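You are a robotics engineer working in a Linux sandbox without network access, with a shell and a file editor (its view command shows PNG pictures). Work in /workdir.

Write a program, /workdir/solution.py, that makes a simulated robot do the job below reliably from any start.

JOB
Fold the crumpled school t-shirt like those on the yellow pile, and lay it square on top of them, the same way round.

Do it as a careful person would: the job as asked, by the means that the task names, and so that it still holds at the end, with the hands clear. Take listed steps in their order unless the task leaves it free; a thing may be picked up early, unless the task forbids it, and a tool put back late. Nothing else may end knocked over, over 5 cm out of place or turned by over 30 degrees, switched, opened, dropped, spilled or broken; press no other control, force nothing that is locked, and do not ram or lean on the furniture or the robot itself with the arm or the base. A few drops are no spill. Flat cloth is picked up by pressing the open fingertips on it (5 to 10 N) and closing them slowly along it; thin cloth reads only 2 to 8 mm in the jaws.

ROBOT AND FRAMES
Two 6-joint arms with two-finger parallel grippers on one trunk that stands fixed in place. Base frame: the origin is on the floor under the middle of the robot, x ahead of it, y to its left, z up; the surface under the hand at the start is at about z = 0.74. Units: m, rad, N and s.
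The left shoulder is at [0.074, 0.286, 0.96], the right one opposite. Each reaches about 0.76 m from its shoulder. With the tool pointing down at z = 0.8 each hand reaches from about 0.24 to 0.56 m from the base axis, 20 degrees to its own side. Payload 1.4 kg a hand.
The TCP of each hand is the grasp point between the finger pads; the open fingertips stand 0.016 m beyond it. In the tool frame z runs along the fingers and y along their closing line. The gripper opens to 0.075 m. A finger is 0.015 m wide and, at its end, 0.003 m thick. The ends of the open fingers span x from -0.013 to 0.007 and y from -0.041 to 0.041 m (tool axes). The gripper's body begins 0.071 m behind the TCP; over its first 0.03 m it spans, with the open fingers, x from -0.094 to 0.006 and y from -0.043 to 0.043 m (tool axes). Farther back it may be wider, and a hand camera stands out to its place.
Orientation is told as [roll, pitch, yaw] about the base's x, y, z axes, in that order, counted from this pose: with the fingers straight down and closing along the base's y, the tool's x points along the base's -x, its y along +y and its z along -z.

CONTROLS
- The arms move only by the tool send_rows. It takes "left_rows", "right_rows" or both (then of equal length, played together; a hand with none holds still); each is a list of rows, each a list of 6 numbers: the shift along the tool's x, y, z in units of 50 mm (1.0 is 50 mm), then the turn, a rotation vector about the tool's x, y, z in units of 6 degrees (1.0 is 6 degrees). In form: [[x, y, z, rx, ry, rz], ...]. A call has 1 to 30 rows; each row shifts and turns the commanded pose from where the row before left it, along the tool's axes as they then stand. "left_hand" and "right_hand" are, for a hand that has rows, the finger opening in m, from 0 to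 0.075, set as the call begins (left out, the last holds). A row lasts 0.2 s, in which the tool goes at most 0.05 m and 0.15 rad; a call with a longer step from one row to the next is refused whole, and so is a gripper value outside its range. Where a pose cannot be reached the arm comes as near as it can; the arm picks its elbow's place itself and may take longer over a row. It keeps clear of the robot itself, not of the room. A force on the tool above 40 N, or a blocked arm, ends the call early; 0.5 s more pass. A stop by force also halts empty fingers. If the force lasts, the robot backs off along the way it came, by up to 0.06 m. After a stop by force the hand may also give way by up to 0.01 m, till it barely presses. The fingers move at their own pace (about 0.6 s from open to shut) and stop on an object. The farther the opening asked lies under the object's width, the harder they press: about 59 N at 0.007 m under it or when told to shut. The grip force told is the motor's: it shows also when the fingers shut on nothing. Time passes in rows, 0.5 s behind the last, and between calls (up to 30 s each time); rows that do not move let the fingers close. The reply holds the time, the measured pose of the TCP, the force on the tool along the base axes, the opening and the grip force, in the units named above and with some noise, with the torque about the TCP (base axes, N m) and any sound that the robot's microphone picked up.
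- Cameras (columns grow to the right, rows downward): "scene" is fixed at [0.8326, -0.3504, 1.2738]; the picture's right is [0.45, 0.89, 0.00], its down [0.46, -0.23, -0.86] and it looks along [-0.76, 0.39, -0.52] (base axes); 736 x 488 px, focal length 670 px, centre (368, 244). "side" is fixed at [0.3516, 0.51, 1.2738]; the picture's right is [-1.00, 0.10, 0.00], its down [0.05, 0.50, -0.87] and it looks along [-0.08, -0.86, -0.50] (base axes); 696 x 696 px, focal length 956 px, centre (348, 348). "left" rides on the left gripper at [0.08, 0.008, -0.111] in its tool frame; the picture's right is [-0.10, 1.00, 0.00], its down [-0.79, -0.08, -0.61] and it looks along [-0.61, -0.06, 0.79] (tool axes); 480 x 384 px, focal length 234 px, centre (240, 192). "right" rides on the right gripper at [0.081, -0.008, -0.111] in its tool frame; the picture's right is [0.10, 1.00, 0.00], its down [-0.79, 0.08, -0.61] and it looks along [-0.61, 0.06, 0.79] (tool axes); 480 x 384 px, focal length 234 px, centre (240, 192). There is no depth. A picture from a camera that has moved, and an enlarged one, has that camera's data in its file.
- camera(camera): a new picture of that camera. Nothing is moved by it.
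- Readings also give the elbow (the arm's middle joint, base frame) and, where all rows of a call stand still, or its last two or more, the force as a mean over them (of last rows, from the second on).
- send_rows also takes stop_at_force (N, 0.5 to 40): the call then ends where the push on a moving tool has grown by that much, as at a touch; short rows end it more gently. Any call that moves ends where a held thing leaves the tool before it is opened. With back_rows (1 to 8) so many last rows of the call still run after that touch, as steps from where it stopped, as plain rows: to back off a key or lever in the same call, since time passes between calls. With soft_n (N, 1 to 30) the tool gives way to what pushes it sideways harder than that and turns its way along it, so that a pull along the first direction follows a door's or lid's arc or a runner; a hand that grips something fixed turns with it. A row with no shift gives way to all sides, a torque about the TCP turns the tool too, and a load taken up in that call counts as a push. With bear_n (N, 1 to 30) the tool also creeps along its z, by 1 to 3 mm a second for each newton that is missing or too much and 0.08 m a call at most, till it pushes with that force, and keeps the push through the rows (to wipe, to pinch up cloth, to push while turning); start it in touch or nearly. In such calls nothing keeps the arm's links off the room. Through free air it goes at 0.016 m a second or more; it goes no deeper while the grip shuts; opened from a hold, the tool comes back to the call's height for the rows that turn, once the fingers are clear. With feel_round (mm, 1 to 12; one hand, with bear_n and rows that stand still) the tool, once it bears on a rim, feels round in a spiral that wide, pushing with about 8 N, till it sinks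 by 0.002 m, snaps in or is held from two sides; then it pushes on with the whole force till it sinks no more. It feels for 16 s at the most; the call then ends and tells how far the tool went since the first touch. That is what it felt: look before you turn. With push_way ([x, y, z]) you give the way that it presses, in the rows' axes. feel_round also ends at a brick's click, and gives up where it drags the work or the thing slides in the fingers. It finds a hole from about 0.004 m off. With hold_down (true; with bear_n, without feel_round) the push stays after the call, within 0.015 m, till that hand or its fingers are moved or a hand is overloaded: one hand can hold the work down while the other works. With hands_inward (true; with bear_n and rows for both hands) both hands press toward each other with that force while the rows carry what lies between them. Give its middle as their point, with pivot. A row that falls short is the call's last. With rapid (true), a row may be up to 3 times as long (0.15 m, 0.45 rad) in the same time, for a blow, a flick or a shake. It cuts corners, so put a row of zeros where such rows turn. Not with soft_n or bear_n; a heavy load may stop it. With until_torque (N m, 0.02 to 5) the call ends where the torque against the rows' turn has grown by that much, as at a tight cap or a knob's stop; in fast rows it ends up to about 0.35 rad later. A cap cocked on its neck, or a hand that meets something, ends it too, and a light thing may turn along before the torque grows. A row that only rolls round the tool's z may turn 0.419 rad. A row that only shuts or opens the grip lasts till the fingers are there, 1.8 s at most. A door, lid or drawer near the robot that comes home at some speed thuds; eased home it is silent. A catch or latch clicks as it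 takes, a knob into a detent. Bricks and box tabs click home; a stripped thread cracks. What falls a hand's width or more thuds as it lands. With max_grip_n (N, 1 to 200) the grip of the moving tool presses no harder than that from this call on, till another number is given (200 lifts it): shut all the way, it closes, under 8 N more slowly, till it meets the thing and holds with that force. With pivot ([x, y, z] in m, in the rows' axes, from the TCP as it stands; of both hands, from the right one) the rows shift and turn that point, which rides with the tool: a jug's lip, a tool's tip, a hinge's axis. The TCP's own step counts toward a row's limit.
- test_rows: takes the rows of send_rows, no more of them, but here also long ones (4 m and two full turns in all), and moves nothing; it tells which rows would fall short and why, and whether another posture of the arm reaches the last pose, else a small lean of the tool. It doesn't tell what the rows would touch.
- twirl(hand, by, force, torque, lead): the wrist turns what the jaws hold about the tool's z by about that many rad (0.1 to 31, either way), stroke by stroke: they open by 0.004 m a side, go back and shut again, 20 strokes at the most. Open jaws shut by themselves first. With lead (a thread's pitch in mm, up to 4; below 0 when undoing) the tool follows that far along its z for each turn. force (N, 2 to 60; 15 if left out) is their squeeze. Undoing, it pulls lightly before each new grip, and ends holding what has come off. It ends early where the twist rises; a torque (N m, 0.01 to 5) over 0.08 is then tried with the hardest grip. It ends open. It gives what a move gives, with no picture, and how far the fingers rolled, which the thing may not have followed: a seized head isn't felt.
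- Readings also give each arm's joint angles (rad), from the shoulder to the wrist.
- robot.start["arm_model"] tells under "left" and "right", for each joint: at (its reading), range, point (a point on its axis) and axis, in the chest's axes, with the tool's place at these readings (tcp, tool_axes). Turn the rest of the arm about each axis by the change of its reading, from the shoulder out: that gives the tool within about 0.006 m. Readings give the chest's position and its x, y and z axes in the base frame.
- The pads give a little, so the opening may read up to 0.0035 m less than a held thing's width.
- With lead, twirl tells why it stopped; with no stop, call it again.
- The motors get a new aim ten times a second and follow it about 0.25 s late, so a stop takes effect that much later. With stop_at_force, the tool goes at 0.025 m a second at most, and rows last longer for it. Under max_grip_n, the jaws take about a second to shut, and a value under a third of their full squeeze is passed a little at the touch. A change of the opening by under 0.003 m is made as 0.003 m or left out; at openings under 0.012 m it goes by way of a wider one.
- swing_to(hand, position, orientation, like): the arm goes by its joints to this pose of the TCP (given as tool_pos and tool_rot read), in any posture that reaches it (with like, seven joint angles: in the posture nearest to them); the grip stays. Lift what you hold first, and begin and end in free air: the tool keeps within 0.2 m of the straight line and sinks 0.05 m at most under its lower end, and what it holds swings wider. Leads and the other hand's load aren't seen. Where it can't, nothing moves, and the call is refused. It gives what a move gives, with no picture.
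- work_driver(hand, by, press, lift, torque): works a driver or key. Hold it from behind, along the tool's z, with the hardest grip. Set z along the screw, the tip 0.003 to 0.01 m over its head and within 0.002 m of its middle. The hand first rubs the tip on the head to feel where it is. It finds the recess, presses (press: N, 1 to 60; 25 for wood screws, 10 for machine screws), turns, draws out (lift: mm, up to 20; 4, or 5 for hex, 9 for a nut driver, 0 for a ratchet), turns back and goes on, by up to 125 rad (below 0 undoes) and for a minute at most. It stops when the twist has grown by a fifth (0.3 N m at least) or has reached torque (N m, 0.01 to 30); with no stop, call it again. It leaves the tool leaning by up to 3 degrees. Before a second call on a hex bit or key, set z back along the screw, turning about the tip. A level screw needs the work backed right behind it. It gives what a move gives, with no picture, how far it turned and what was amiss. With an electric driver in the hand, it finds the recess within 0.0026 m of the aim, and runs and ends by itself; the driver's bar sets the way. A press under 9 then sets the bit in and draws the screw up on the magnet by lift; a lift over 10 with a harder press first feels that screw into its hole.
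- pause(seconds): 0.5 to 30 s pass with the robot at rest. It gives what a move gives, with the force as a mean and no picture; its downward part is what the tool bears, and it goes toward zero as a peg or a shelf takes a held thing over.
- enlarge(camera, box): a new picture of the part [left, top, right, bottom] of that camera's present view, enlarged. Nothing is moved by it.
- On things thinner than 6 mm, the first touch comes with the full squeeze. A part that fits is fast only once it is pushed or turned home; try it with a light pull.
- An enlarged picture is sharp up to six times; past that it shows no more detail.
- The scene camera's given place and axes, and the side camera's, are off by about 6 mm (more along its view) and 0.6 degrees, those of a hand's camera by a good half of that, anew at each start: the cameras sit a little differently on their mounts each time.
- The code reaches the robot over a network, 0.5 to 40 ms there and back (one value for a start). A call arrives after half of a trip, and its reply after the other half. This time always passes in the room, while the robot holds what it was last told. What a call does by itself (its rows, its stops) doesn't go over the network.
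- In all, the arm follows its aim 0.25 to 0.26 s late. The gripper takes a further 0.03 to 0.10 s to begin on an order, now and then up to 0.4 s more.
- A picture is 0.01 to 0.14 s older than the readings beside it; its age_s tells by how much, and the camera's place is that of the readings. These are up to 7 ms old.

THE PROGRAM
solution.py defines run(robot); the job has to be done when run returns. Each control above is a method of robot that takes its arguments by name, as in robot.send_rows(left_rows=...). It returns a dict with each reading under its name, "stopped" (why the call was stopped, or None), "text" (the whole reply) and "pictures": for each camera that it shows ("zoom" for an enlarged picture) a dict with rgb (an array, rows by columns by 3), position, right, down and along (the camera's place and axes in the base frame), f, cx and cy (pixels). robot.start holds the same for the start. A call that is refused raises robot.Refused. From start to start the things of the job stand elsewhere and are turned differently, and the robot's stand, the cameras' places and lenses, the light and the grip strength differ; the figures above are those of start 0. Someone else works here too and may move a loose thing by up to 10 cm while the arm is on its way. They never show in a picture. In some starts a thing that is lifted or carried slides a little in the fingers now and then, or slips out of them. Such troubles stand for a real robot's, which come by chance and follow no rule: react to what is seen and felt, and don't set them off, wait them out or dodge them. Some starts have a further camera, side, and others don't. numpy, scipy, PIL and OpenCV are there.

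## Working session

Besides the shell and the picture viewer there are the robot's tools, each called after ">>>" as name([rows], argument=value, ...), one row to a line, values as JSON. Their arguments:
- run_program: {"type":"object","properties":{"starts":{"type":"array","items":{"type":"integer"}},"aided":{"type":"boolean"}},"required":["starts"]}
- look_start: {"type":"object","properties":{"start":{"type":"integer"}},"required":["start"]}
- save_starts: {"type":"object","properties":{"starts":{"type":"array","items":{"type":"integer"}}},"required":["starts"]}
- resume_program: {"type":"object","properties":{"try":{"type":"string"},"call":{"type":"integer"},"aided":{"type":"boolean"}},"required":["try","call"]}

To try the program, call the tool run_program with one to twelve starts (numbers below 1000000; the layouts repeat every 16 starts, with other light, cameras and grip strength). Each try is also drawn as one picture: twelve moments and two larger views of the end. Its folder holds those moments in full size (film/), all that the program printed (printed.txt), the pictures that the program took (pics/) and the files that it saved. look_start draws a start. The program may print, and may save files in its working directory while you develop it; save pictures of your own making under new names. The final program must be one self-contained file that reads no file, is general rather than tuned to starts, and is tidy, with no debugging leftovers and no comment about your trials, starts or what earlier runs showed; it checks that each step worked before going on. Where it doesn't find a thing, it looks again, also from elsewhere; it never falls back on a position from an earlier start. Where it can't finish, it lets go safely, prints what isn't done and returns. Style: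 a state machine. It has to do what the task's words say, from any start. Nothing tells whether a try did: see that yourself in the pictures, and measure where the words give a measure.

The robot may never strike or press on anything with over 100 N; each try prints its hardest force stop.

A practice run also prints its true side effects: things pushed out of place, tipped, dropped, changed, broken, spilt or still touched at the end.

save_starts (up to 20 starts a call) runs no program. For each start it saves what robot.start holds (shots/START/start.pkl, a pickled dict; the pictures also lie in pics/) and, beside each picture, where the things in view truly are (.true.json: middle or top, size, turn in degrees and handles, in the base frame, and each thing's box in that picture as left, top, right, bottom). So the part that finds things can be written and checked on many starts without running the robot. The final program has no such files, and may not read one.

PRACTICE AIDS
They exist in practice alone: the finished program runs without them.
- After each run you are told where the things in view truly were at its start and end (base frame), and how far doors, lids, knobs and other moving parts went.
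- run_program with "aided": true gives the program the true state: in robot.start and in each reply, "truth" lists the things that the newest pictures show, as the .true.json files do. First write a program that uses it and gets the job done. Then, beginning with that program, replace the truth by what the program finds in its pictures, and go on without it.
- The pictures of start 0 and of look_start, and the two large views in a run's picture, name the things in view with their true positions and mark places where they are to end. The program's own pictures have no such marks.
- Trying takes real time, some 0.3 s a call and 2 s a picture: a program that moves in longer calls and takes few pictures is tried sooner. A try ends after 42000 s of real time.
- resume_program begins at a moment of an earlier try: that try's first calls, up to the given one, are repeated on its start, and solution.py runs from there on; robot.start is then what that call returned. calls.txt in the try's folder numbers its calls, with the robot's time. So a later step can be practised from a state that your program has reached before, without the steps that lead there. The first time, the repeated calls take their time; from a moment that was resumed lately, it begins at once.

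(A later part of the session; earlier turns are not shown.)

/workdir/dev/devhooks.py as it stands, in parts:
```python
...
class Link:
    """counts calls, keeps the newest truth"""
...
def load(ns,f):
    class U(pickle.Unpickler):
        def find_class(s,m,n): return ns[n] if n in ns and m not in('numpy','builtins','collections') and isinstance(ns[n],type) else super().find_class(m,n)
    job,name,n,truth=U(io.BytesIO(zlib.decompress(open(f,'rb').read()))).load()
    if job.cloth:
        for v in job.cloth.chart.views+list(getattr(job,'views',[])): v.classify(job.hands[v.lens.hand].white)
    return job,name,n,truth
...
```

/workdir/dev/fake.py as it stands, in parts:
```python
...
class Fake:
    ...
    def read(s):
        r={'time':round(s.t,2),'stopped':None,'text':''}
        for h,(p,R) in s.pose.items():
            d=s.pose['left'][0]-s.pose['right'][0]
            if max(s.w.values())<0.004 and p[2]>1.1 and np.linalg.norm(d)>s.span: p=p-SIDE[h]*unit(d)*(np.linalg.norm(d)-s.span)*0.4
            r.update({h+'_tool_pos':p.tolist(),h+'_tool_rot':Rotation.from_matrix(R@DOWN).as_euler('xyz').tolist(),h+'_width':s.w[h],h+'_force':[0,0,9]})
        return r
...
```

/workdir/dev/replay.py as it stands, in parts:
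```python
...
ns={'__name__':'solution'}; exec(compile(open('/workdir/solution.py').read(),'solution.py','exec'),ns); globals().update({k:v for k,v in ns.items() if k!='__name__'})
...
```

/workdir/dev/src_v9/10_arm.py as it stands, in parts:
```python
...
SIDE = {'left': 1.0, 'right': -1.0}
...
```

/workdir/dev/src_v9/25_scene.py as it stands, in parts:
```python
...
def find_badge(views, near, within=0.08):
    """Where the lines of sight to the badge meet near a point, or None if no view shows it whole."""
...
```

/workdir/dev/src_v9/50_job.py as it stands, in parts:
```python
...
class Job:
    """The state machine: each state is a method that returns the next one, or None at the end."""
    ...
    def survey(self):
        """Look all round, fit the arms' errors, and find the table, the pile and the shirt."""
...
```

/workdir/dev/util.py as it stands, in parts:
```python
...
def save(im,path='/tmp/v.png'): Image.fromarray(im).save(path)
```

```bash
cd /workdir && grep -hE "^\[.*\] (stock [0-9]|lay \[|STATE (lay_flat|first_side|turn_over|take_sleeves|take_hem|take_corners|take_tip))" /dev/null; for d in runs/029_start* runs/030_start*; do awk -v d=${d#runs/} '/STATE lay_flat/{f=1;s="";next} f&&/\] stock 0/{s=s" fit "$5" body "$6" "($NF=="False"?"down":"up")} f&&/\] lay \[/{sub(/.*\] \[0\./,"[0."); split($0,a,"]"); s=s" top,hem "a[1]} f&&/STATE/&&!/take_stock/{print d,s,"->",$NF; f=0}' $d/log.txt; done
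```

```text
029_start28  fit 0.918 body 0.818 up top,hem [0.004 0.004 -> first_side
029_start32  fit 0.91 body 0.827 down top,hem [0.007 0.004 -> turn_over
029_start32  fit 0.903 body 0.809 up top,hem [0.006 0.007 -> first_side
029_start34  fit 0.897 body 0.808 down top,hem [0.006 0.005 -> turn_over
029_start34  fit 0.92 body 0.832 up top,hem [0.007 0.006 -> first_side
029_start35  fit 0.927 body 0.858 down top,hem [0.005 0.004 -> turn_over
029_start35  fit 0.905 body 0.814 up top,hem [0.004 0.006 -> first_side
029_start35  fit 0.834 body 0.813 up top,hem [0.016 0.01  -> take_tip
029_start35  fit 0.914 body 0.831 up top,hem [0.004 0.003 -> first_side
029_start37  fit 0.919 body 0.812 up top,hem [0.003 0.003 -> first_side
029_start37  fit 0.921 body 0.809 up top,hem [0.006 0.006 -> first_side
029_start38  fit 0.924 body 0.819 down top,hem [0.005 0.006 -> turn_over
029_start38  fit 0.909 body 0.805 up top,hem [0.006 0.004 -> first_side
029_start38  fit 0.824 body 0.843 up -> take_hem
029_start38  fit 0.771 body 0.796 up -> take_corners
029_start38  fit 0.912 body 0.818 down top,hem [0.004 0.005 -> turn_over
029_start39  fit 0.917 body 0.809 up top,hem [0.005 0.004 -> first_side
029_start40  fit 0.929 body 0.817 up top,hem [0.005 0.004 -> first_side
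029_start42  fit 0.917 body 0.81 down top,hem [0.009 0.005 -> turn_over
029_start42  fit 0.904 body 0.821 up top,hem [0.006 0.007 -> first_side
029_start47  fit 0.919 body 0.827 up top,hem [0.005 0.005 -> first_side
030_start48  fit 0.793 body 0.839 down -> take_hem
030_start48  fit 0.771 body 0.841 down -> take_hem
030_start48  fit 0.744 body 0.807 down -> take_corners
030_start49  fit 0.917 body 0.844 down top,hem [0.006 0.004 -> turn_over
030_start49  fit 0.922 body 0.817 up top,hem [0.005 0.008 -> first_side
030_start50  fit 0.541 body 0.627 down -> take_corners
030_start50  fit 0.933 body 0.839 down top,hem [0.005 0.005 -> turn_over
030_start50  fit 0.905 body 0.791 up top,hem [0.005 0.006 -> first_side
030_start51  fit 0.912 body 0.823 down top,hem [0.008 0.004 -> turn_over
030_start51  fit 0.914 body 0.813 up top,hem [0.006 0.004 -> first_side
030_start54  fit 0.901 body 0.835 down top,hem [0.011 0.006 -> turn_over
030_start54  fit 0.928 body 0.812 up top,hem [0.005 0.005 -> first_side
030_start55  fit 0.918 body 0.818 up top,hem [0.005 0.005 -> first_side
030_start56  fit 0.9 body 0.806 up top,hem [0.005 0.004 -> first_side
030_start57  fit 0.917 body 0.838 up top,hem [0.008 0.004 -> first_side
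030_start59  fit 0.909 body 0.82 up top,hem [0.006 0.005 -> first_side
030_start60  fit 0.91 body 0.79 up top,hem [0.006 0.004 -> first_side
```

```bash
cd /workdir && grep -h "max_grip_n" runs/02[689]_start*/log.txt runs/030_start*/log.txt | grep -o " w-\?0\.[0-9]*" | sort | uniq -c | awk '{printf "%s:%s ",$2,$1}'; echo; grep -h "slipped\|shut on nothing" runs/02[689]_start*/log.txt runs/030_start*/log.txt | head; ls runs/030_start53/pics | head -40 | tr '\n' ' '; python - <<'EOF'
import glob
from PIL import Image
fs=[f for f in sorted(glob.glob('/workdir/runs/030_start53/pics/*.png'))]
print(len(fs))
sel=[f for f in fs if any(('%03d_'%n) in f for n in (23,25,27,57,59,61))]
print(sel)
W=Image.new('RGB',(1440,768))
for i,f in enumerate(sel[:6]): W.paste(Image.open(f),(480*(i%3),384*(i//3)))
W.save('/tmp/v.png')
EOF
sed -n 175,253p dev/src/20_sight.py
```

```text
w0.0:9 w0.0002:1 w0.0003:1 w0.0009:2 w0.0015:1 w0.0017:1 w0.0018:2 w0.0019:5 w0.002:5 w0.0021:4 w0.0022:12 w0.0023:10 w0.0024:18 w0.0025:18 w0.0026:23 w0.0027:25 w0.0028:14 w0.0029:36 w0.003:57 w0.0031:47 w0.0032:52 w0.0033:22 w0.0034:57 w0.0035:20 w0.0036:28 w0.0037:32 w0.0038:34 w0.0039:19 w0.004:38 w0.0041:15 w0.0042:22 w0.0043:20 w0.0044:15 w0.0045:10 w0.0046:18 w0.0047:12 w0.0048:13 w0.0049:6 w0.005:18 w0.0051:5 w0.0053:2 w0.0056:2 w0.0057:2 w0.0058:2 w0.006:4 w0.0061:3 w0.0062:1 w0.0063:1 w0.0064:1 w0.0065:2 w0.0068:1 w0.007:1 w0.0072:1 w0.0077:1 w0.008:2 
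[73 123s 2425] SETBACK take_corners the fingers shut on nothing
[249 480s 8145] SETBACK take_hem the fingers shut on nothing
[192 360s 6432] SETBACK roll the fingers shut on nothing
[141 255s 4958] SETBACK take_corners the fingers shut on nothing
[152 288s 6687] SETBACK roll the fingers shut on nothing
[155 266s 6314] SETBACK roll the fingers shut on nothing
[125 220s 4863] SETBACK second_side the fingers shut on nothing
[146 251s 5207] SETBACK second_side the fingers shut on nothing
[332 554s 8894] SETBACK stack the fingers shut on nothing
000_left.json 000_left.png 000_right.json 000_right.png 000_scene.json 000_scene.png 000_side.json 000_side.png 002_left.json 002_left.png 003_right.json 003_right.png 005_left.json 005_left.png 006_right.json 006_right.png 009_left.json 009_left.png 010_right.json 010_right.png 012_left.json 012_left.png 013_right.json 013_right.png 015_left.json 015_left.png 016_right.json 016_right.png 019_left.json 019_left.png 020_right.json 020_right.png 022_left.json 022_left.png 023_right.json 023_right.png 026_right.json 026_right.png 028_right.json 028_right.png 54
['/workdir/runs/030_start53/pics/023_right.png', '/workdir/runs/030_start53/pics/059_right.png', '/workdir/runs/030_start53/pics/061_left.png']
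                pairs.append([i, j, i + shift[0], j + shift[1]])
        if len(pairs) < 4:
            return None
        here, there = np.reshape(pairs, (-1, 2, 2)).swapaxes(0, 1).copy() - 0.5
        model, agreed = cv2.estimateAffinePartial2D(here, there, ransacReprojThreshold=2.5)
        if model is None or agreed.sum() < 4:
            return None
        return self, other, self.pixels(here[agreed[:, 0] > 0]), other.pixels(there[agreed[:, 0] > 0])


class Bundle:
    """Fits both arms' errors so that their cameras agree on the table; it keeps its first views and the latest."""

    def __init__(self, arms, views):
        self.arms, self.kept = arms, len(views)
        for _ in range(2):
            self.grains, self.links = [], []
            self.add(views, len(views), 8)

    def add(self, views, partners=5, steps=5):
        for new in map(Grain, views):
            nearest = sorted(self.grains, key=lambda old: -(old.seen & new.seen).sum())[:partners]
            self.links += filter(None, map(new.link, nearest))
            self.grains.append(new)
        self.grains[self.kept:-14] = []
        self.links = [link for link in self.links if link[0] in self.grains and link[1] in self.grains]
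        self._fit(steps)

    def _fit(self, steps):
        count, lenses = len(ERROR_SPREAD), [grain.lens for grain in self.grains]
        rows = {grain: np.arange(6 * k, 6 * k + 6) for k, grain in enumerate(self.grains)}
        basis = np.concatenate([np.kron([lens.hand == hand for hand in SIDE], lens.basis) for lens in lenses])
        spread, play = np.tile(ERROR_SPREAD, 2) ** 2, np.tile([0.0008] * 3 + [0.0035] * 3, (len(lenses), 1)) ** 2
        offsets, strays = np.concatenate([lens.offset for lens in lenses]), np.ones((len(lenses), 1))
        for step in range(steps):
            prior = np.linalg.inv(basis * spread @ basis.T + np.diag((play * strays).ravel()))
            normal, pull, agreed = prior.copy(), prior @ offsets, [np.zeros((0, 2))]
            for one, two, here, there in self.links:
                (a, slope_a), (b, slope_b) = one.lens.ground(here), two.lens.ground(there)
                miss = np.linalg.norm(a - b, axis=1)
                weight = 1 / (1 + (miss / max(0.002, 0.02 * 0.5 ** step)) ** 2) / 0.003 ** 2
                slope, both = np.concatenate([slope_a, -slope_b], 2), np.r_[rows[one], rows[two]]
                normal[np.ix_(both, both)] += np.einsum('nia,nib->ab', slope * weight[:, None, None], slope)
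                pull[both] += np.einsum('n,nia,ni->a', weight, slope, a - b)
                agreed.append(a[miss < 0.003] if np.median(miss) < 0.003 else a[:0])
            offsets = offsets - np.linalg.solve(normal, pull)
            errors = spread * (basis.T @ prior @ offsets)
            strays = np.maximum(((offsets - basis @ errors).reshape(-1, 6) ** 2 / play).mean(1, keepdims=True) / 2, 1)
            for lens, offset in zip(lenses, offsets.reshape(-1, 6)):
                lens.correct(offset)
        self.arms['left'].errors, self.arms['right'].errors = errors[:count], errors[count:]
        self.agreed = np.concatenate(agreed)


class Map:
    """What several views show at one height, seen from above: cloth is what all of them take for cloth."""

    def __init__(self, views, grid, z=TABLE + 0.004):
        self.grid, self.views = grid, views
        self.seen = np.zeros(grid.shape, bool)
        bare, best = np.zeros(grid.shape, bool), np.zeros(grid.shape)
        self.colour, self.badge = np.zeros(grid.shape + (3,), np.float32), np.zeros(grid.shape, bool)
        for view in views:
            quality = view.quality(grid, z)
            seen = quality > 0.06
            self.seen |= seen
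            bare |= seen & (view.flat(view.cloth, grid, z) < 0.5)
            better = seen & (quality > best)
            best[better] = quality[better]
            self.colour[better] = view.flat(view.colour, grid, z)[better]
            self.badge |= seen & (view.flat(view.badge, grid, z) > 0.5)
        self.cloth = grown(grown(self.seen & ~bare, -1), 1)
        self.badge &= self.cloth

    def blobs(self, least=0.006):
        labels, count = ndimage.label(grown(self.cloth, 1))
        masks = [ndimage.binary_fill_holes(self.cloth & (labels == k + 1)) for k in range(count)
                 if (labels == k + 1).sum() * self.grid.cell ** 2 > least]
        return sorted(masks, key=np.sum, reverse=True)
```

View /tmp/v.png

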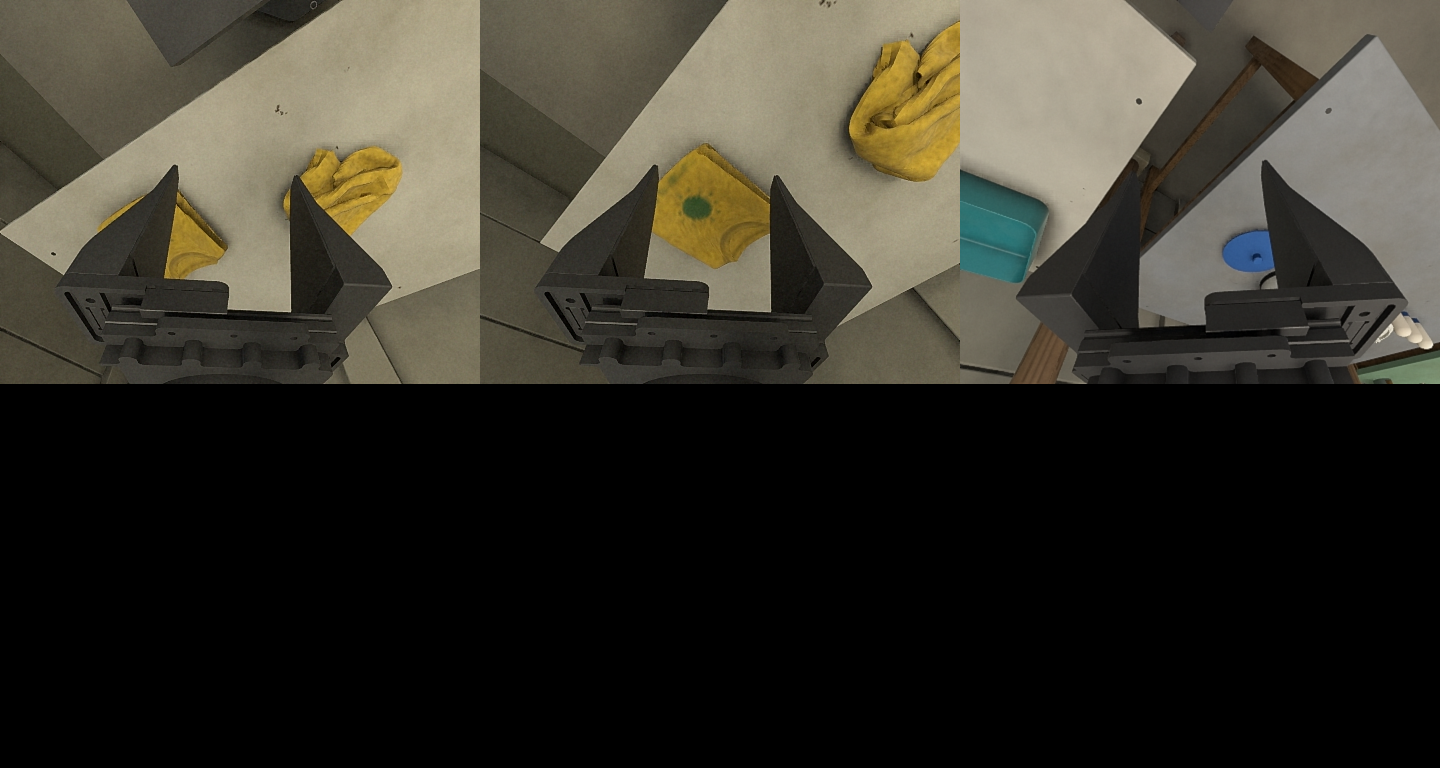

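```bash
cd /workdir && grep -hE " w0\.00(0[4-9]|1[0-5]?)( |$)" runs/02[689]_start*/log.txt runs/030_start*/log.txt -c | tr '\n' ' '; echo; cat > /tmp/sv.py <<'EOF'
import sys,glob,pickle,json; run=sys.argv[1]; sys.argv=sys.argv[:1]
exec(open('/workdir/dev/replay.py').read().split('for f in A:')[0])
from PIL import Image
pics=[f for f in sorted(glob.glob(f'/workdir/runs/{run}/pics/*.png')) if not os.path.basename(f).startswith('000')]
st=pickle.load(open('/workdir/shots/5/start.pkl','rb'))
class K(Kin):
    def __init__(s):
        s.start=st; s.t=0; s.k=0
    def camera(s,camera):
        if s.k>=len(pics) or camera not in pics[s.k]: raise Stop
        f=pics[s.k]; s.k+=1; d=json.load(open(f[:-4]+'.json')); d=d.get('camera',d) if isinstance(d.get('camera'),dict) else d
        d['rgb']=np.array(Image.open(f).convert('RGB')); return {'pictures':{camera:d}}
k=K(); job=Job(devhooks.Link(k)); k.job=job; k.pose={h:job.hands[h].aim for h in SIDE}; k.w={h:0.075 for h in SIDE}
fs=ns['find_stack']
def spy(views,near):
    r=fs(views,near); print('find_stack',len(views),near.round(2),'badge',find_badge(views,near,0.14),r and (r.origin,round(r.length,3),round(r.width,3),round(r.fullness,3))); return r
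ns['find_stack']=spy
import builtins; pr=print; 
try: job.survey()
except Stop: print('stop')
except Setback as e: print(e)
EOF
head -c 500 runs/030_start53/pics/002_left.json; python /tmp/sv.py 030_start53 | grep -v "^  n "
```

```text
0 0 0 0 0 0 0 0 0 0 0 0 0 0 0 0 3 0 0 0 0 0 0 0 0 0 0 0 0 6 0 0 0 0 0 0 0 0 0 0 7 0 0 0 0 0 0 0 
{"position": [0.1626, 0.2394, 1.1329], "right": [0.6496, 0.7603, 0.0041], "down": [0.5998, -0.5157, 0.6118], "along": [0.4673, -0.395, -0.791], "f": 233.6, "cx": 240.0, "cy": 192.0, "age_s": 0.049}stop
```

```bash
cd /workdir && ls runs/030_start53/pics/*.png | xargs -n1 basename | tr '\n' ' '; echo; grep -n -E " w0\.00(0[4-9]|1[0-5]?)( |$)" runs/02[689]_start*/log.txt runs/030_start*/log.txt | sed -E 's/tip\[[^]]*\] lag\[[^]]*\] F\[[^]]*\]//g' | cut -c1-170
```

```text
000_left.png 000_right.png 000_scene.png 000_side.png 002_left.png 003_right.png 005_left.png 006_right.png 009_left.png 010_right.png 012_left.png 013_right.png 015_left.png 016_right.png 019_left.png 020_right.png 022_left.png 023_right.png 026_right.png 028_right.png 030_right.png 033_right.png 035_right.png 037_right.png 041_left.png 042_right.png 044_left.png 045_right.png 048_left.png 049_right.png 051_left.png 052_right.png 054_left.png 056_right.png 058_left.png 059_right.png 061_left.png 062_right.png 065_right.png 067_right.png 069_right.png 072_left.png 073_right.png 084_left.png 095_left.png 111_left.png 128_left.png 129_right.png 146_left.png 147_right.png 157_left.png 171_left.png 187_left.png 188_right.png 
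runs/028_start21/log.txt:184:   167 282.2s dt5.6 real190 l n1  w0.0029 | r n1  w0.0009 ['max_grip_n', 'left_hand', 'right_hand'] 
runs/028_start21/log.txt:185:   168 284.0s dt1.8 real101 l n6  w0.0029 | r n6  w0.0009 [] 
runs/028_start21/log.txt:186:   169 286.2s dt2.2 real145 l n7  w0.0029 | r n7  w0.0009 [] 
runs/029_start37/log.txt:224:   206 346.0s dt1.8 real47 l n1  w0.0032 | r n1  w0.0015 ['max_grip_n', 'left_hand', 'right_hand'] [('stops so far', '3, the hardest at 41 N'
runs/029_start37/log.txt:226:   207 350.0s dt4.0 real86 l n14  w0.0031 | r n14  w0.0014 [] [('stops so far', '3, the hardest at 41 N')]
runs/029_start37/log.txt:227:   208 350.8s dt0.8 real14 l n1  w0.0031 | r n1  w0.0014 [] [('stops so far', '3, the hardest at 41 N')]
runs/029_start37/log.txt:228:   209 351.6s dt0.8 real17 l n1  w0.0031 | r n1  w0.0014 [] [('stops so far', '3, the hardest at 41 N')]
runs/029_start37/log.txt:229:   210 352.6s dt1.0 real23 l n2  w0.0031 | r n2  w0.0014 [] [('stops so far', '3, the hardest at 41 N')]
runs/029_start37/log.txt:233:   211 357.3s dt4.7 real130 l n18  w0.0031 | r n18  w0.0013 [] [('stops so far', '3, the hardest at 41 N')]
runs/030_start53/log.txt:100:   113 174.8s dt1.7 real73 l n1  w0.0009 | r n1  w0.0043 ['max_grip_n', 'left_hand', 'right_hand'] 
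runs/030_start53/log.txt:102:   114 179.7s dt4.9 real233 l n19  w0.0008 | r n19  w0.0043 [] 
runs/030_start53/log.txt:103:   115 180.7s dt1.0 real66 l n1  w0.0008 | r n1  w0.0043 [] 
runs/030_start53/log.txt:104:   116 181.7s dt1.0 real59 l n2  w0.0008 | r n2  w0.0043 [] 
runs/030_start53/log.txt:105:   117 182.8s dt1.1 real59 l n2  w0.0008 | r n2  w0.0043 [] 
runs/030_start53/log.txt:106:   118 183.8s dt1.0 real70 l n2  w0.0008 | r n2  w0.0043 [] 
runs/030_start53/log.txt:110:   119 189.1s dt5.3 real386 l n21  w0.0008 | r n21  w0.0042 [] 
```

```bash
cd /workdir; ls dev dev/src; wc -l dev/src/*; cat dev/src/00_head* dev/src/10_arm*
```

```text
dev:
__pycache__
big.py
bot.py
build.py
cal.py
cal_fit.pkl
cal_sets.pkl
calfit.py
devhooks.py
dry.py
dry2.py
dry3.py
dryall.sh
ed.py
exp1.py
exp2.py
exp3.py
exp4.py
exp_cal.py
fake.py
kin.py
last.py
lays.py
layshow.py
lg.sh
maps.py
off.py
replay.py
rollmap.py
rows.py
rp2.py
seq.py
show.py
spreads.py
src
src_v1
src_v2
src_v3
src_v4
src_v5
src_v6
src_v7
src_v7b
src_v8
src_v9
stockfeat.py
tex.py
util.py

dev/src:
00_head.py
10_arm.py
20_sight.py
25_scene.py
30_move.py
40_shirt.py
50_job.py
     7 dev/src/00_head.py
   298 dev/src/10_arm.py
   253 dev/src/20_sight.py
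   234 dev/src/25_scene.py
   406 dev/src/30_move.py
   125 dev/src/40_shirt.py
   565 dev/src/50_job.py
  1888 total
"""Folds a crumpled t-shirt like those on the pile, and lays it square on top of them.

The hand cameras map the table and tell the arms' errors. The shirt is opened out by hanging it from its corners,
and laid flat with its badge up. Both sides are tucked beneath it and the lower half is rolled under; the packet
is slid into line with the pile and drawn up onto it. After every step the shirt is looked at again, and the shape
that it is found in decides which state comes next.
"""
import collections
import copy
import itertools
import re

import cv2
import numpy as np
from scipy import ndimage, optimize
from scipy.spatial import distance
from scipy.spatial.transform import Rotation, Slerp

# ---------------------------------------------------------------- the arms

TABLE = 0.74
SIDE = {'left': 1.0, 'right': -1.0}
OTHER = {'left': 'right', 'right': 'left'}
UP = np.array([0.0, 0.0, 1.0])
DOWN = np.diag([-1.0, 1.0, -1.0])
UPPER, FORE, FORE_BEND, WRIST, HAND, HAND_OFFSET = 0.264, 0.2522, 0.240, 0.0739, 0.1665, 0.0436
LIMITS = np.array([[-2.0, -1.536, 0.0, -1.536, -1.536, -2.059], [2.0, 2.059, 2.75, 1.536, 1.536, 2.059]])
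FINGERTIP = np.array([-0.003, 0.0, 0.016])
HAND_CAMERA = np.array([0.08, 0.0, -0.111])
SHELF = np.array([[-0.15, -0.445, 0.79], [0.172, 0.445, 0.872]])
OPEN = 0.075
# Spheres round the arm: link (the tool, the wrist, the forearm, the upper arm), centre in its axes, radius.
BALLS = np.array([(0, x, side * y, z, radius) for x, y, z, radius in (
    (-0.02, 0.014, 0.02, 0.008), (0.005, 0.041, 0.01, 0.007), (-0.008, 0.067, -0.053, 0.007), (-0.087, 0.06, -0.06, 0.007),
    (-0.045, 0.022, -0.075, 0.028)) for side in (1, -1)] + [(link, x, 0, z, radius) for link, x, z, radius in (
        (0, -0.099, -0.08, 0.007), (0, -0.046, -0.143, 0.031), (0, -0.047, -0.172, 0.033), (0, 0.005, -0.122, 0.013),
        (0, 0.033, -0.119, 0.013), (0, 0.061, -0.117, 0.013), (0, 0.087, -0.117, 0.018),
        (1, -0.068, 0.081, 0.035), (1, -0.067, 0.049, 0.032), (1, -0.005, 0.015, 0.047),
        (2, -0.007, 0.252, 0.048), (2, 0, 0.206, 0.038), (2, -0.01, 0.155, 0.033), (2, -0.012, 0.11, 0.03),
        (2, -0.045, 0.036, 0.077), (2, -0.019, 0, 0.065), (3, 0.011, 0.22, 0.044), (3, 0.015, 0.155, 0.033),
        (3, 0, 0.105, 0.041), (3, 0, 0.04, 0.048), (3, -0.008, -0.022, 0.062))])
FINGERS, GRIPPER, WHOLE_HAND, UPPER_ARM = slice(4), slice(17), slice(20), slice(26, None)
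CLEARANCE = 0.008
# Spread of the arm's errors: six joint zeros, the wrist's give under the gripper's weight, the camera's mount.
ERROR_SPREAD = np.r_[np.radians([0.5, 0.25, 0.25, 2.7, 1.5, 2.1, 0.45]), [0.003] * 3, np.radians([0.28] * 3)]
MID_REACH = np.array([0.45, 0.3, 0.9])


def unit(v):
    v = np.asarray(v, float)
    return v / np.maximum(np.linalg.norm(v, axis=-1, keepdims=True), 1e-9)


def dot(a, b):
    return (a * b).sum(-1)


def heading(angle):
    return np.stack([np.cos(angle), np.sin(angle)], -1)


def bearing(v):
    return np.arctan2(v[..., 1], v[..., 0])


def across(v):
    return np.stack([-v[..., 1], v[..., 0]], -1)


def wrap(angle, period=2 * np.pi):
    return (angle + period / 2) % period - period / 2


def at(xy, z):
    xy = np.asarray(xy, float)[..., :2]
    return np.concatenate([xy, np.broadcast_to(np.asarray(z, float), xy.shape[:-1])[..., None]], -1)


def turn(vector):
    vector = np.asarray(vector, float)
    return Rotation.from_rotvec(vector.reshape(-1, 3)).as_matrix().reshape(vector.shape + (3,))


def shoulder_axis(hand):
    return np.array([0.06, 0.3 * SIDE[hand], 0.96])


def nearer_hand(xy):
    return min(SIDE, key=lambda hand: np.linalg.norm(xy[:2] - shoulder_axis(hand)[:2]))


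def posed(yaw, lean=(0.0, 0.0)):
    """Fingers down and turned by yaw, then swung by the length of lean towards its direction."""
    yaw = np.asarray(yaw, float)
    return turn(at(-across(np.asarray(lean, float)), 0.0)) @ turn(yaw[..., None] * UP) @ DOWN


def forward(hand, q):
    """Tool place and axes for joint angles, with the joints' places and axes."""
    out, side = at(heading(q[..., 0]), 0.0), at(across(heading(q[..., 0])), 0.0)

    def link(angle):
        return np.sin(angle)[..., None] * out + np.cos(angle)[..., None] * UP

    pitch = q[..., 1:4].sum(-1)
    base = shoulder_axis(hand) + 0 * out
    shoulder = base + 0.02 * out
    elbow = shoulder + UPPER * link(q[..., 1])
    wrist = elbow + FORE * link(q[..., 1] + q[..., 2] - FORE_BEND)
    centre = wrist + WRIST * link(pitch)
    hinge = link(pitch + np.pi / 2)
    z = np.cos(q[..., 4:5]) * link(pitch) + np.sin(q[..., 4:5]) * side
    x = np.cos(q[..., 5:6]) * hinge + np.sin(q[..., 5:6]) * np.cross(z, hinge)
    places = np.stack([base, shoulder, elbow, wrist, centre, centre], -2)
    axes = np.stack([UP + 0 * out, side, side, side, hinge, z], -2)
    return centre + HAND * z + HAND_OFFSET * x, np.stack([x, np.cross(z, x), z], -1), places, axes


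def inverse(hand, p, R):
    """Joint angles for a tool pose, and how far they stay inside the arm's range."""
    x, z = R[..., 0], R[..., 2]
    w = p - HAND * z - HAND_OFFSET * x - shoulder_axis(hand)
    swing = bearing(w)
    out, side = at(heading(swing), 0.0), at(across(heading(swing)), 0.0)
    pitch = wrap(np.arctan2(dot(z, out), z[..., 2]) - 2.2) + 2.2
    r = np.hypot(w[..., 0], w[..., 1]) - 0.02 - WRIST * np.sin(pitch)
    h = w[..., 2] - WRIST * np.cos(pitch)
    span = np.hypot(r, h)
    bend = np.arccos(np.clip((span ** 2 - UPPER ** 2 - FORE ** 2) / (2 * UPPER * FORE), -1, 1))
    shoulder = np.arctan2(r, h) - np.arctan2(FORE * np.sin(bend), UPPER + FORE * np.cos(bend))
    hinge = np.cos(pitch)[..., None] * out - np.sin(pitch)[..., None] * UP
    q = np.stack([swing, shoulder, bend + FORE_BEND, pitch - shoulder - bend - FORE_BEND,
                  np.arcsin(np.clip(dot(z, side), -1, 1)), np.arctan2(dot(np.cross(hinge, x), z), dot(hinge, x))], -1)
    inside = np.minimum(q - LIMITS[0], LIMITS[1] - q).min(-1)
    return q, np.minimum(inside, 10 * (UPPER + FORE - span))


def balls(hand, q):
    """Centres of the spheres that enclose the arm."""
    p, R, places, axes = forward(hand, q)
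    parts, side = [p[..., None, :] + BALLS[GRIPPER, 1:4] @ np.swapaxes(R, -1, -2)], axes[..., 1:2, :]
    for link in (1, 2, 3):
        start, own = places[..., 4 - link, None, :], BALLS[BALLS[:, 0] == link]
        way = unit(places[..., 5 - link, None, :] - start)
        parts.append(start + own[:, 1:2] * np.cross(side, way) + own[:, 3:4] * way)
    return np.concatenate(parts, -2)


def gap_between(one, two, these=slice(None), those=slice(None)):
    """The least distance between these spheres of one arm and those of another."""
    one, two = one[..., these, :].astype(np.float32), two[..., those, :].astype(np.float32)
    squares = dot(one, one)[..., None] + dot(two, two)[..., None, :] - 2 * one @ np.swapaxes(two, -1, -2)
    return ((np.sqrt(np.abs(squares)) - BALLS[those, 4].astype(np.float32)).min(-1) - BALLS[these, 4]).min(-1)


def own_gap(hand, q, relief):
    """Least distance of the hand from the shelf, the mast, its own upper arm, and what a map of heights holds."""
    centres = balls(hand, q)
    near, size = centres[..., WHOLE_HAND, :], BALLS[WHOLE_HAND, 4]
    shelf = np.linalg.norm(np.maximum(np.maximum(SHELF[0] - near, near - SHELF[1]), 0), axis=-1) - size
    mast = np.linalg.norm(centres[..., :2] - [-0.03, 0.0], axis=-1) - BALLS[:, 4] - 0.03
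    ground = near[..., 2] - size - ROOM.sample(relief, near, 0) - 0.004
    ground[..., FINGERS] += 0.06
    arm = gap_between(centres, centres, GRIPPER, UPPER_ARM)
    return np.minimum(np.minimum(shelf.min(-1), mast.min(-1)), np.minimum(ground.min(-1), arm))


def shelf_distance(xy):
    return np.linalg.norm(np.maximum(np.maximum(SHELF[0, :2] - xy, xy - SHELF[1, :2]), 0), axis=-1)


def strain(hand, tips):
    """How hard fingertip places are for a hand: nothing when they are easy, and steeply rising beyond its reach."""
    radius, height = np.linalg.norm(tips[..., :2] - shoulder_axis(hand)[:2], axis=-1), tips[..., 2] - TABLE
    farthest = np.interp(height, [0, 0.05, 0.1, 0.3, 0.45, 0.6], [0.68, 0.72, 0.75, 0.76, 0.72, 0.62])
    faults = (radius - farthest, np.interp(height, [0.3, 0.5], [0.18, 0.225]) - radius,
              np.interp(height, [0.1, 0.3], [0.065, 0.035]) - shelf_distance(tips[..., :2]))
    return (radius - np.clip(radius, 0.3, 0.5)) ** 2 + 10 * np.maximum(faults, 0).sum(0)


def crowding(tips):
    """How near each hand's fingertips come to the line of the other arm."""
    total = 0
    for hand in SIDE:
        base = shoulder_axis(hand)[:2]
        arm, other = tips[hand][..., :2] - base, tips[OTHER[hand]][..., :2] - base
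        gap = np.linalg.norm(other - arm * np.clip(dot(other, arm) / dot(arm, arm), 0, 1)[..., None], axis=-1)
        total = total + 15 * np.maximum(0.22 - gap, 0) ** 2
    return total


def route_strain(tips):
    """How hard it is for both hands to go through their places together."""
    return (crowding(tips) + sum(strain(hand, places) for hand, places in tips.items())).sum(-1)


def crease_strain(ends, leans=(-0.14, -0.1, -0.05, 0, 0.05, 0.1, 0.14)):
    """How hard it is to pinch the ends of a crease, where the wrists may stand off along it only, by these lengths."""
    total = route_strain(ends)
    for hand, tip in ends.items():
        reach, away = tip[..., :2] - shoulder_axis(hand)[:2], unit(tip - ends[OTHER[hand]])[..., :2]
        costs = [5 * np.maximum(np.linalg.norm(reach + lean * away, axis=-1) - 0.47, 0) + 12 * lean ** 2 for lean in leans]
        total = total + np.min(costs, 0).sum(-1)
    return total


def joint_effects(hand, p, R):
    """How an error of each joint, and the wrist's give, shift and turn the tool."""
    _, _, places, axes = forward(hand, inverse(hand, p, R)[0])
    effects = np.concatenate([np.cross(axes, p[..., None, :] - places), axes], -1)
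    lever = places[..., 4, :] + 0.047 * R[..., 2] - places[..., 3, :]
    torque = dot(axes[..., 3, :], np.cross(lever, -11.8 * UP))
    return np.concatenate([effects, effects[..., 3:4, :] * torque[..., None, None]], -2)


def error_basis(hand, p, R):
    """How each of the arm's errors shifts and turns the tool (or its camera); at mid reach its place reads true."""
    joints = joint_effects(hand, p, R)
    joints[..., :3] -= joint_effects(hand, MID_REACH * [1, SIDE[hand], 1], DOWN)[:, :3]
    tool = np.swapaxes(R, -1, -2)
    mount = np.concatenate([np.concatenate([tool, 0 * tool], -1),
                            np.concatenate([np.cross(tool, -(R @ HAND_CAMERA)[..., None, :]), tool], -1)], -2)
    return np.swapaxes(np.concatenate([joints, mount], -2), -1, -2)


class Arm:
    """One arm: its commanded pose, and the map between poses as read and true fingertip poses."""

    def __init__(self, hand, reading):
        self.hand = hand
        self.errors = np.zeros(len(ERROR_SPREAD))
        self.note(reading)
        self.aim = self.read
        self.unsure = True
        self.holding = False
        self.white = None
        self.relief = np.full(ROOM.shape, TABLE)

    def note(self, reading):
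        angles = reading[self.hand + '_tool_rot']
        self.read = np.array(reading[self.hand + '_tool_pos']), Rotation.from_euler('xyz', angles).as_matrix() @ DOWN
        self.width, self.push = reading[self.hand + '_width'], reading[self.hand + '_force'][2]

    def _offset(self, p, R):
        return error_basis(self.hand, p, R)[..., :7] @ self.errors[:7]

    def true(self, p, R):
        d = self._offset(p, R)
        R = turn(d[..., 3:]) @ R
        return p + d[..., :3] + R @ FINGERTIP, R

    def command(self, tip, R):
        p = tip - R @ FINGERTIP
        aim = p, R
        for _ in range(2):
            d = self._offset(*aim)
            aim = p - d[..., :3], turn(-d[..., 3:]) @ R
        return aim

    def solve(self, tip, R):
        """Joint angles for true fingertip poses and their slack: below zero a pose cannot be taken."""
        tip, R = np.broadcast_arrays(tip[..., None], R)
        q, inside = inverse(self.hand, *self.command(tip[..., 0], R))
        inside = np.minimum(inside, LIMITS[1, 3] - q[..., 3] - 0.06 / np.maximum(q[..., 2] - FORE_BEND, 0.25))
        return q, np.minimum(inside - 0.05, 10 * own_gap(self.hand, q, self.relief))

    @property
    def pose(self):
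        return self.true(*self.aim)

    @property
    def tip(self):
        return self.true(*self.read)[0]

    @property
    def joints(self):
        return inverse(self.hand, *self.aim)[0]

    @property
    def balls(self):
        return balls(self.hand, self.joints)

    def axes_along(self, first, tips, yaws, tilts, firm, other):
        """Tool axes for a path: in reach, clear of the other arm, steady, near these yaws and tilts."""
        leans, shares = np.radians(np.r_[-20:91:10, -15:31:15, -15:31:15]), np.repeat([0, 0.5, 1], [12, 4, 4])
        outward = unit(tips[:, :2] - shoulder_axis(self.hand)[:2])
        turns = np.repeat(np.radians(np.arange(-120, 121, 15)), len(leans))
        leans = np.tile(shares[:, None] * tilts[:, None] + leans[:, None] * outward[:, None], (len(turns) // len(leans), 1))
        options = posed(yaws[:, None] + turns, leans)
        joints, slack = self.solve(tips[:, None], options)
        costs = 100 * np.maximum(0.02 - slack, 0) + 0.6 * np.maximum(0.8 - joints[..., 2], 0)
        costs += 0.3 * ((leans - tilts[:, None]) ** 2).sum(-1) + firm * turns ** 2
        if other is not None:
            near = slack > -0.05
            gaps = gap_between(balls(self.hand, joints[near]), np.broadcast_to(other, (len(tips),) + other.shape[-2:])[near.nonzero()[0]])
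            costs[near] += 10 * np.maximum(0.025 - gaps, 0) + 300 * np.maximum(CLEARANCE - gaps, 0)
        totals, before, choices = np.zeros(1), self.solve(tips[0], first)[0][None], []
        for q, cost in zip(joints, costs):
            steps = totals[:, None] + distance.cdist(before[:, 3:], q[:, 3:], 'sqeuclidean')
            choices.append(steps.argmin(0))
            totals, before = steps.min(0) + cost, q
        picks = [totals.argmin()]
        for choice in choices[:0:-1]:
            picks.append(choice[picks[-1]])
        return options[np.arange(len(tips)), picks[::-1]]
```

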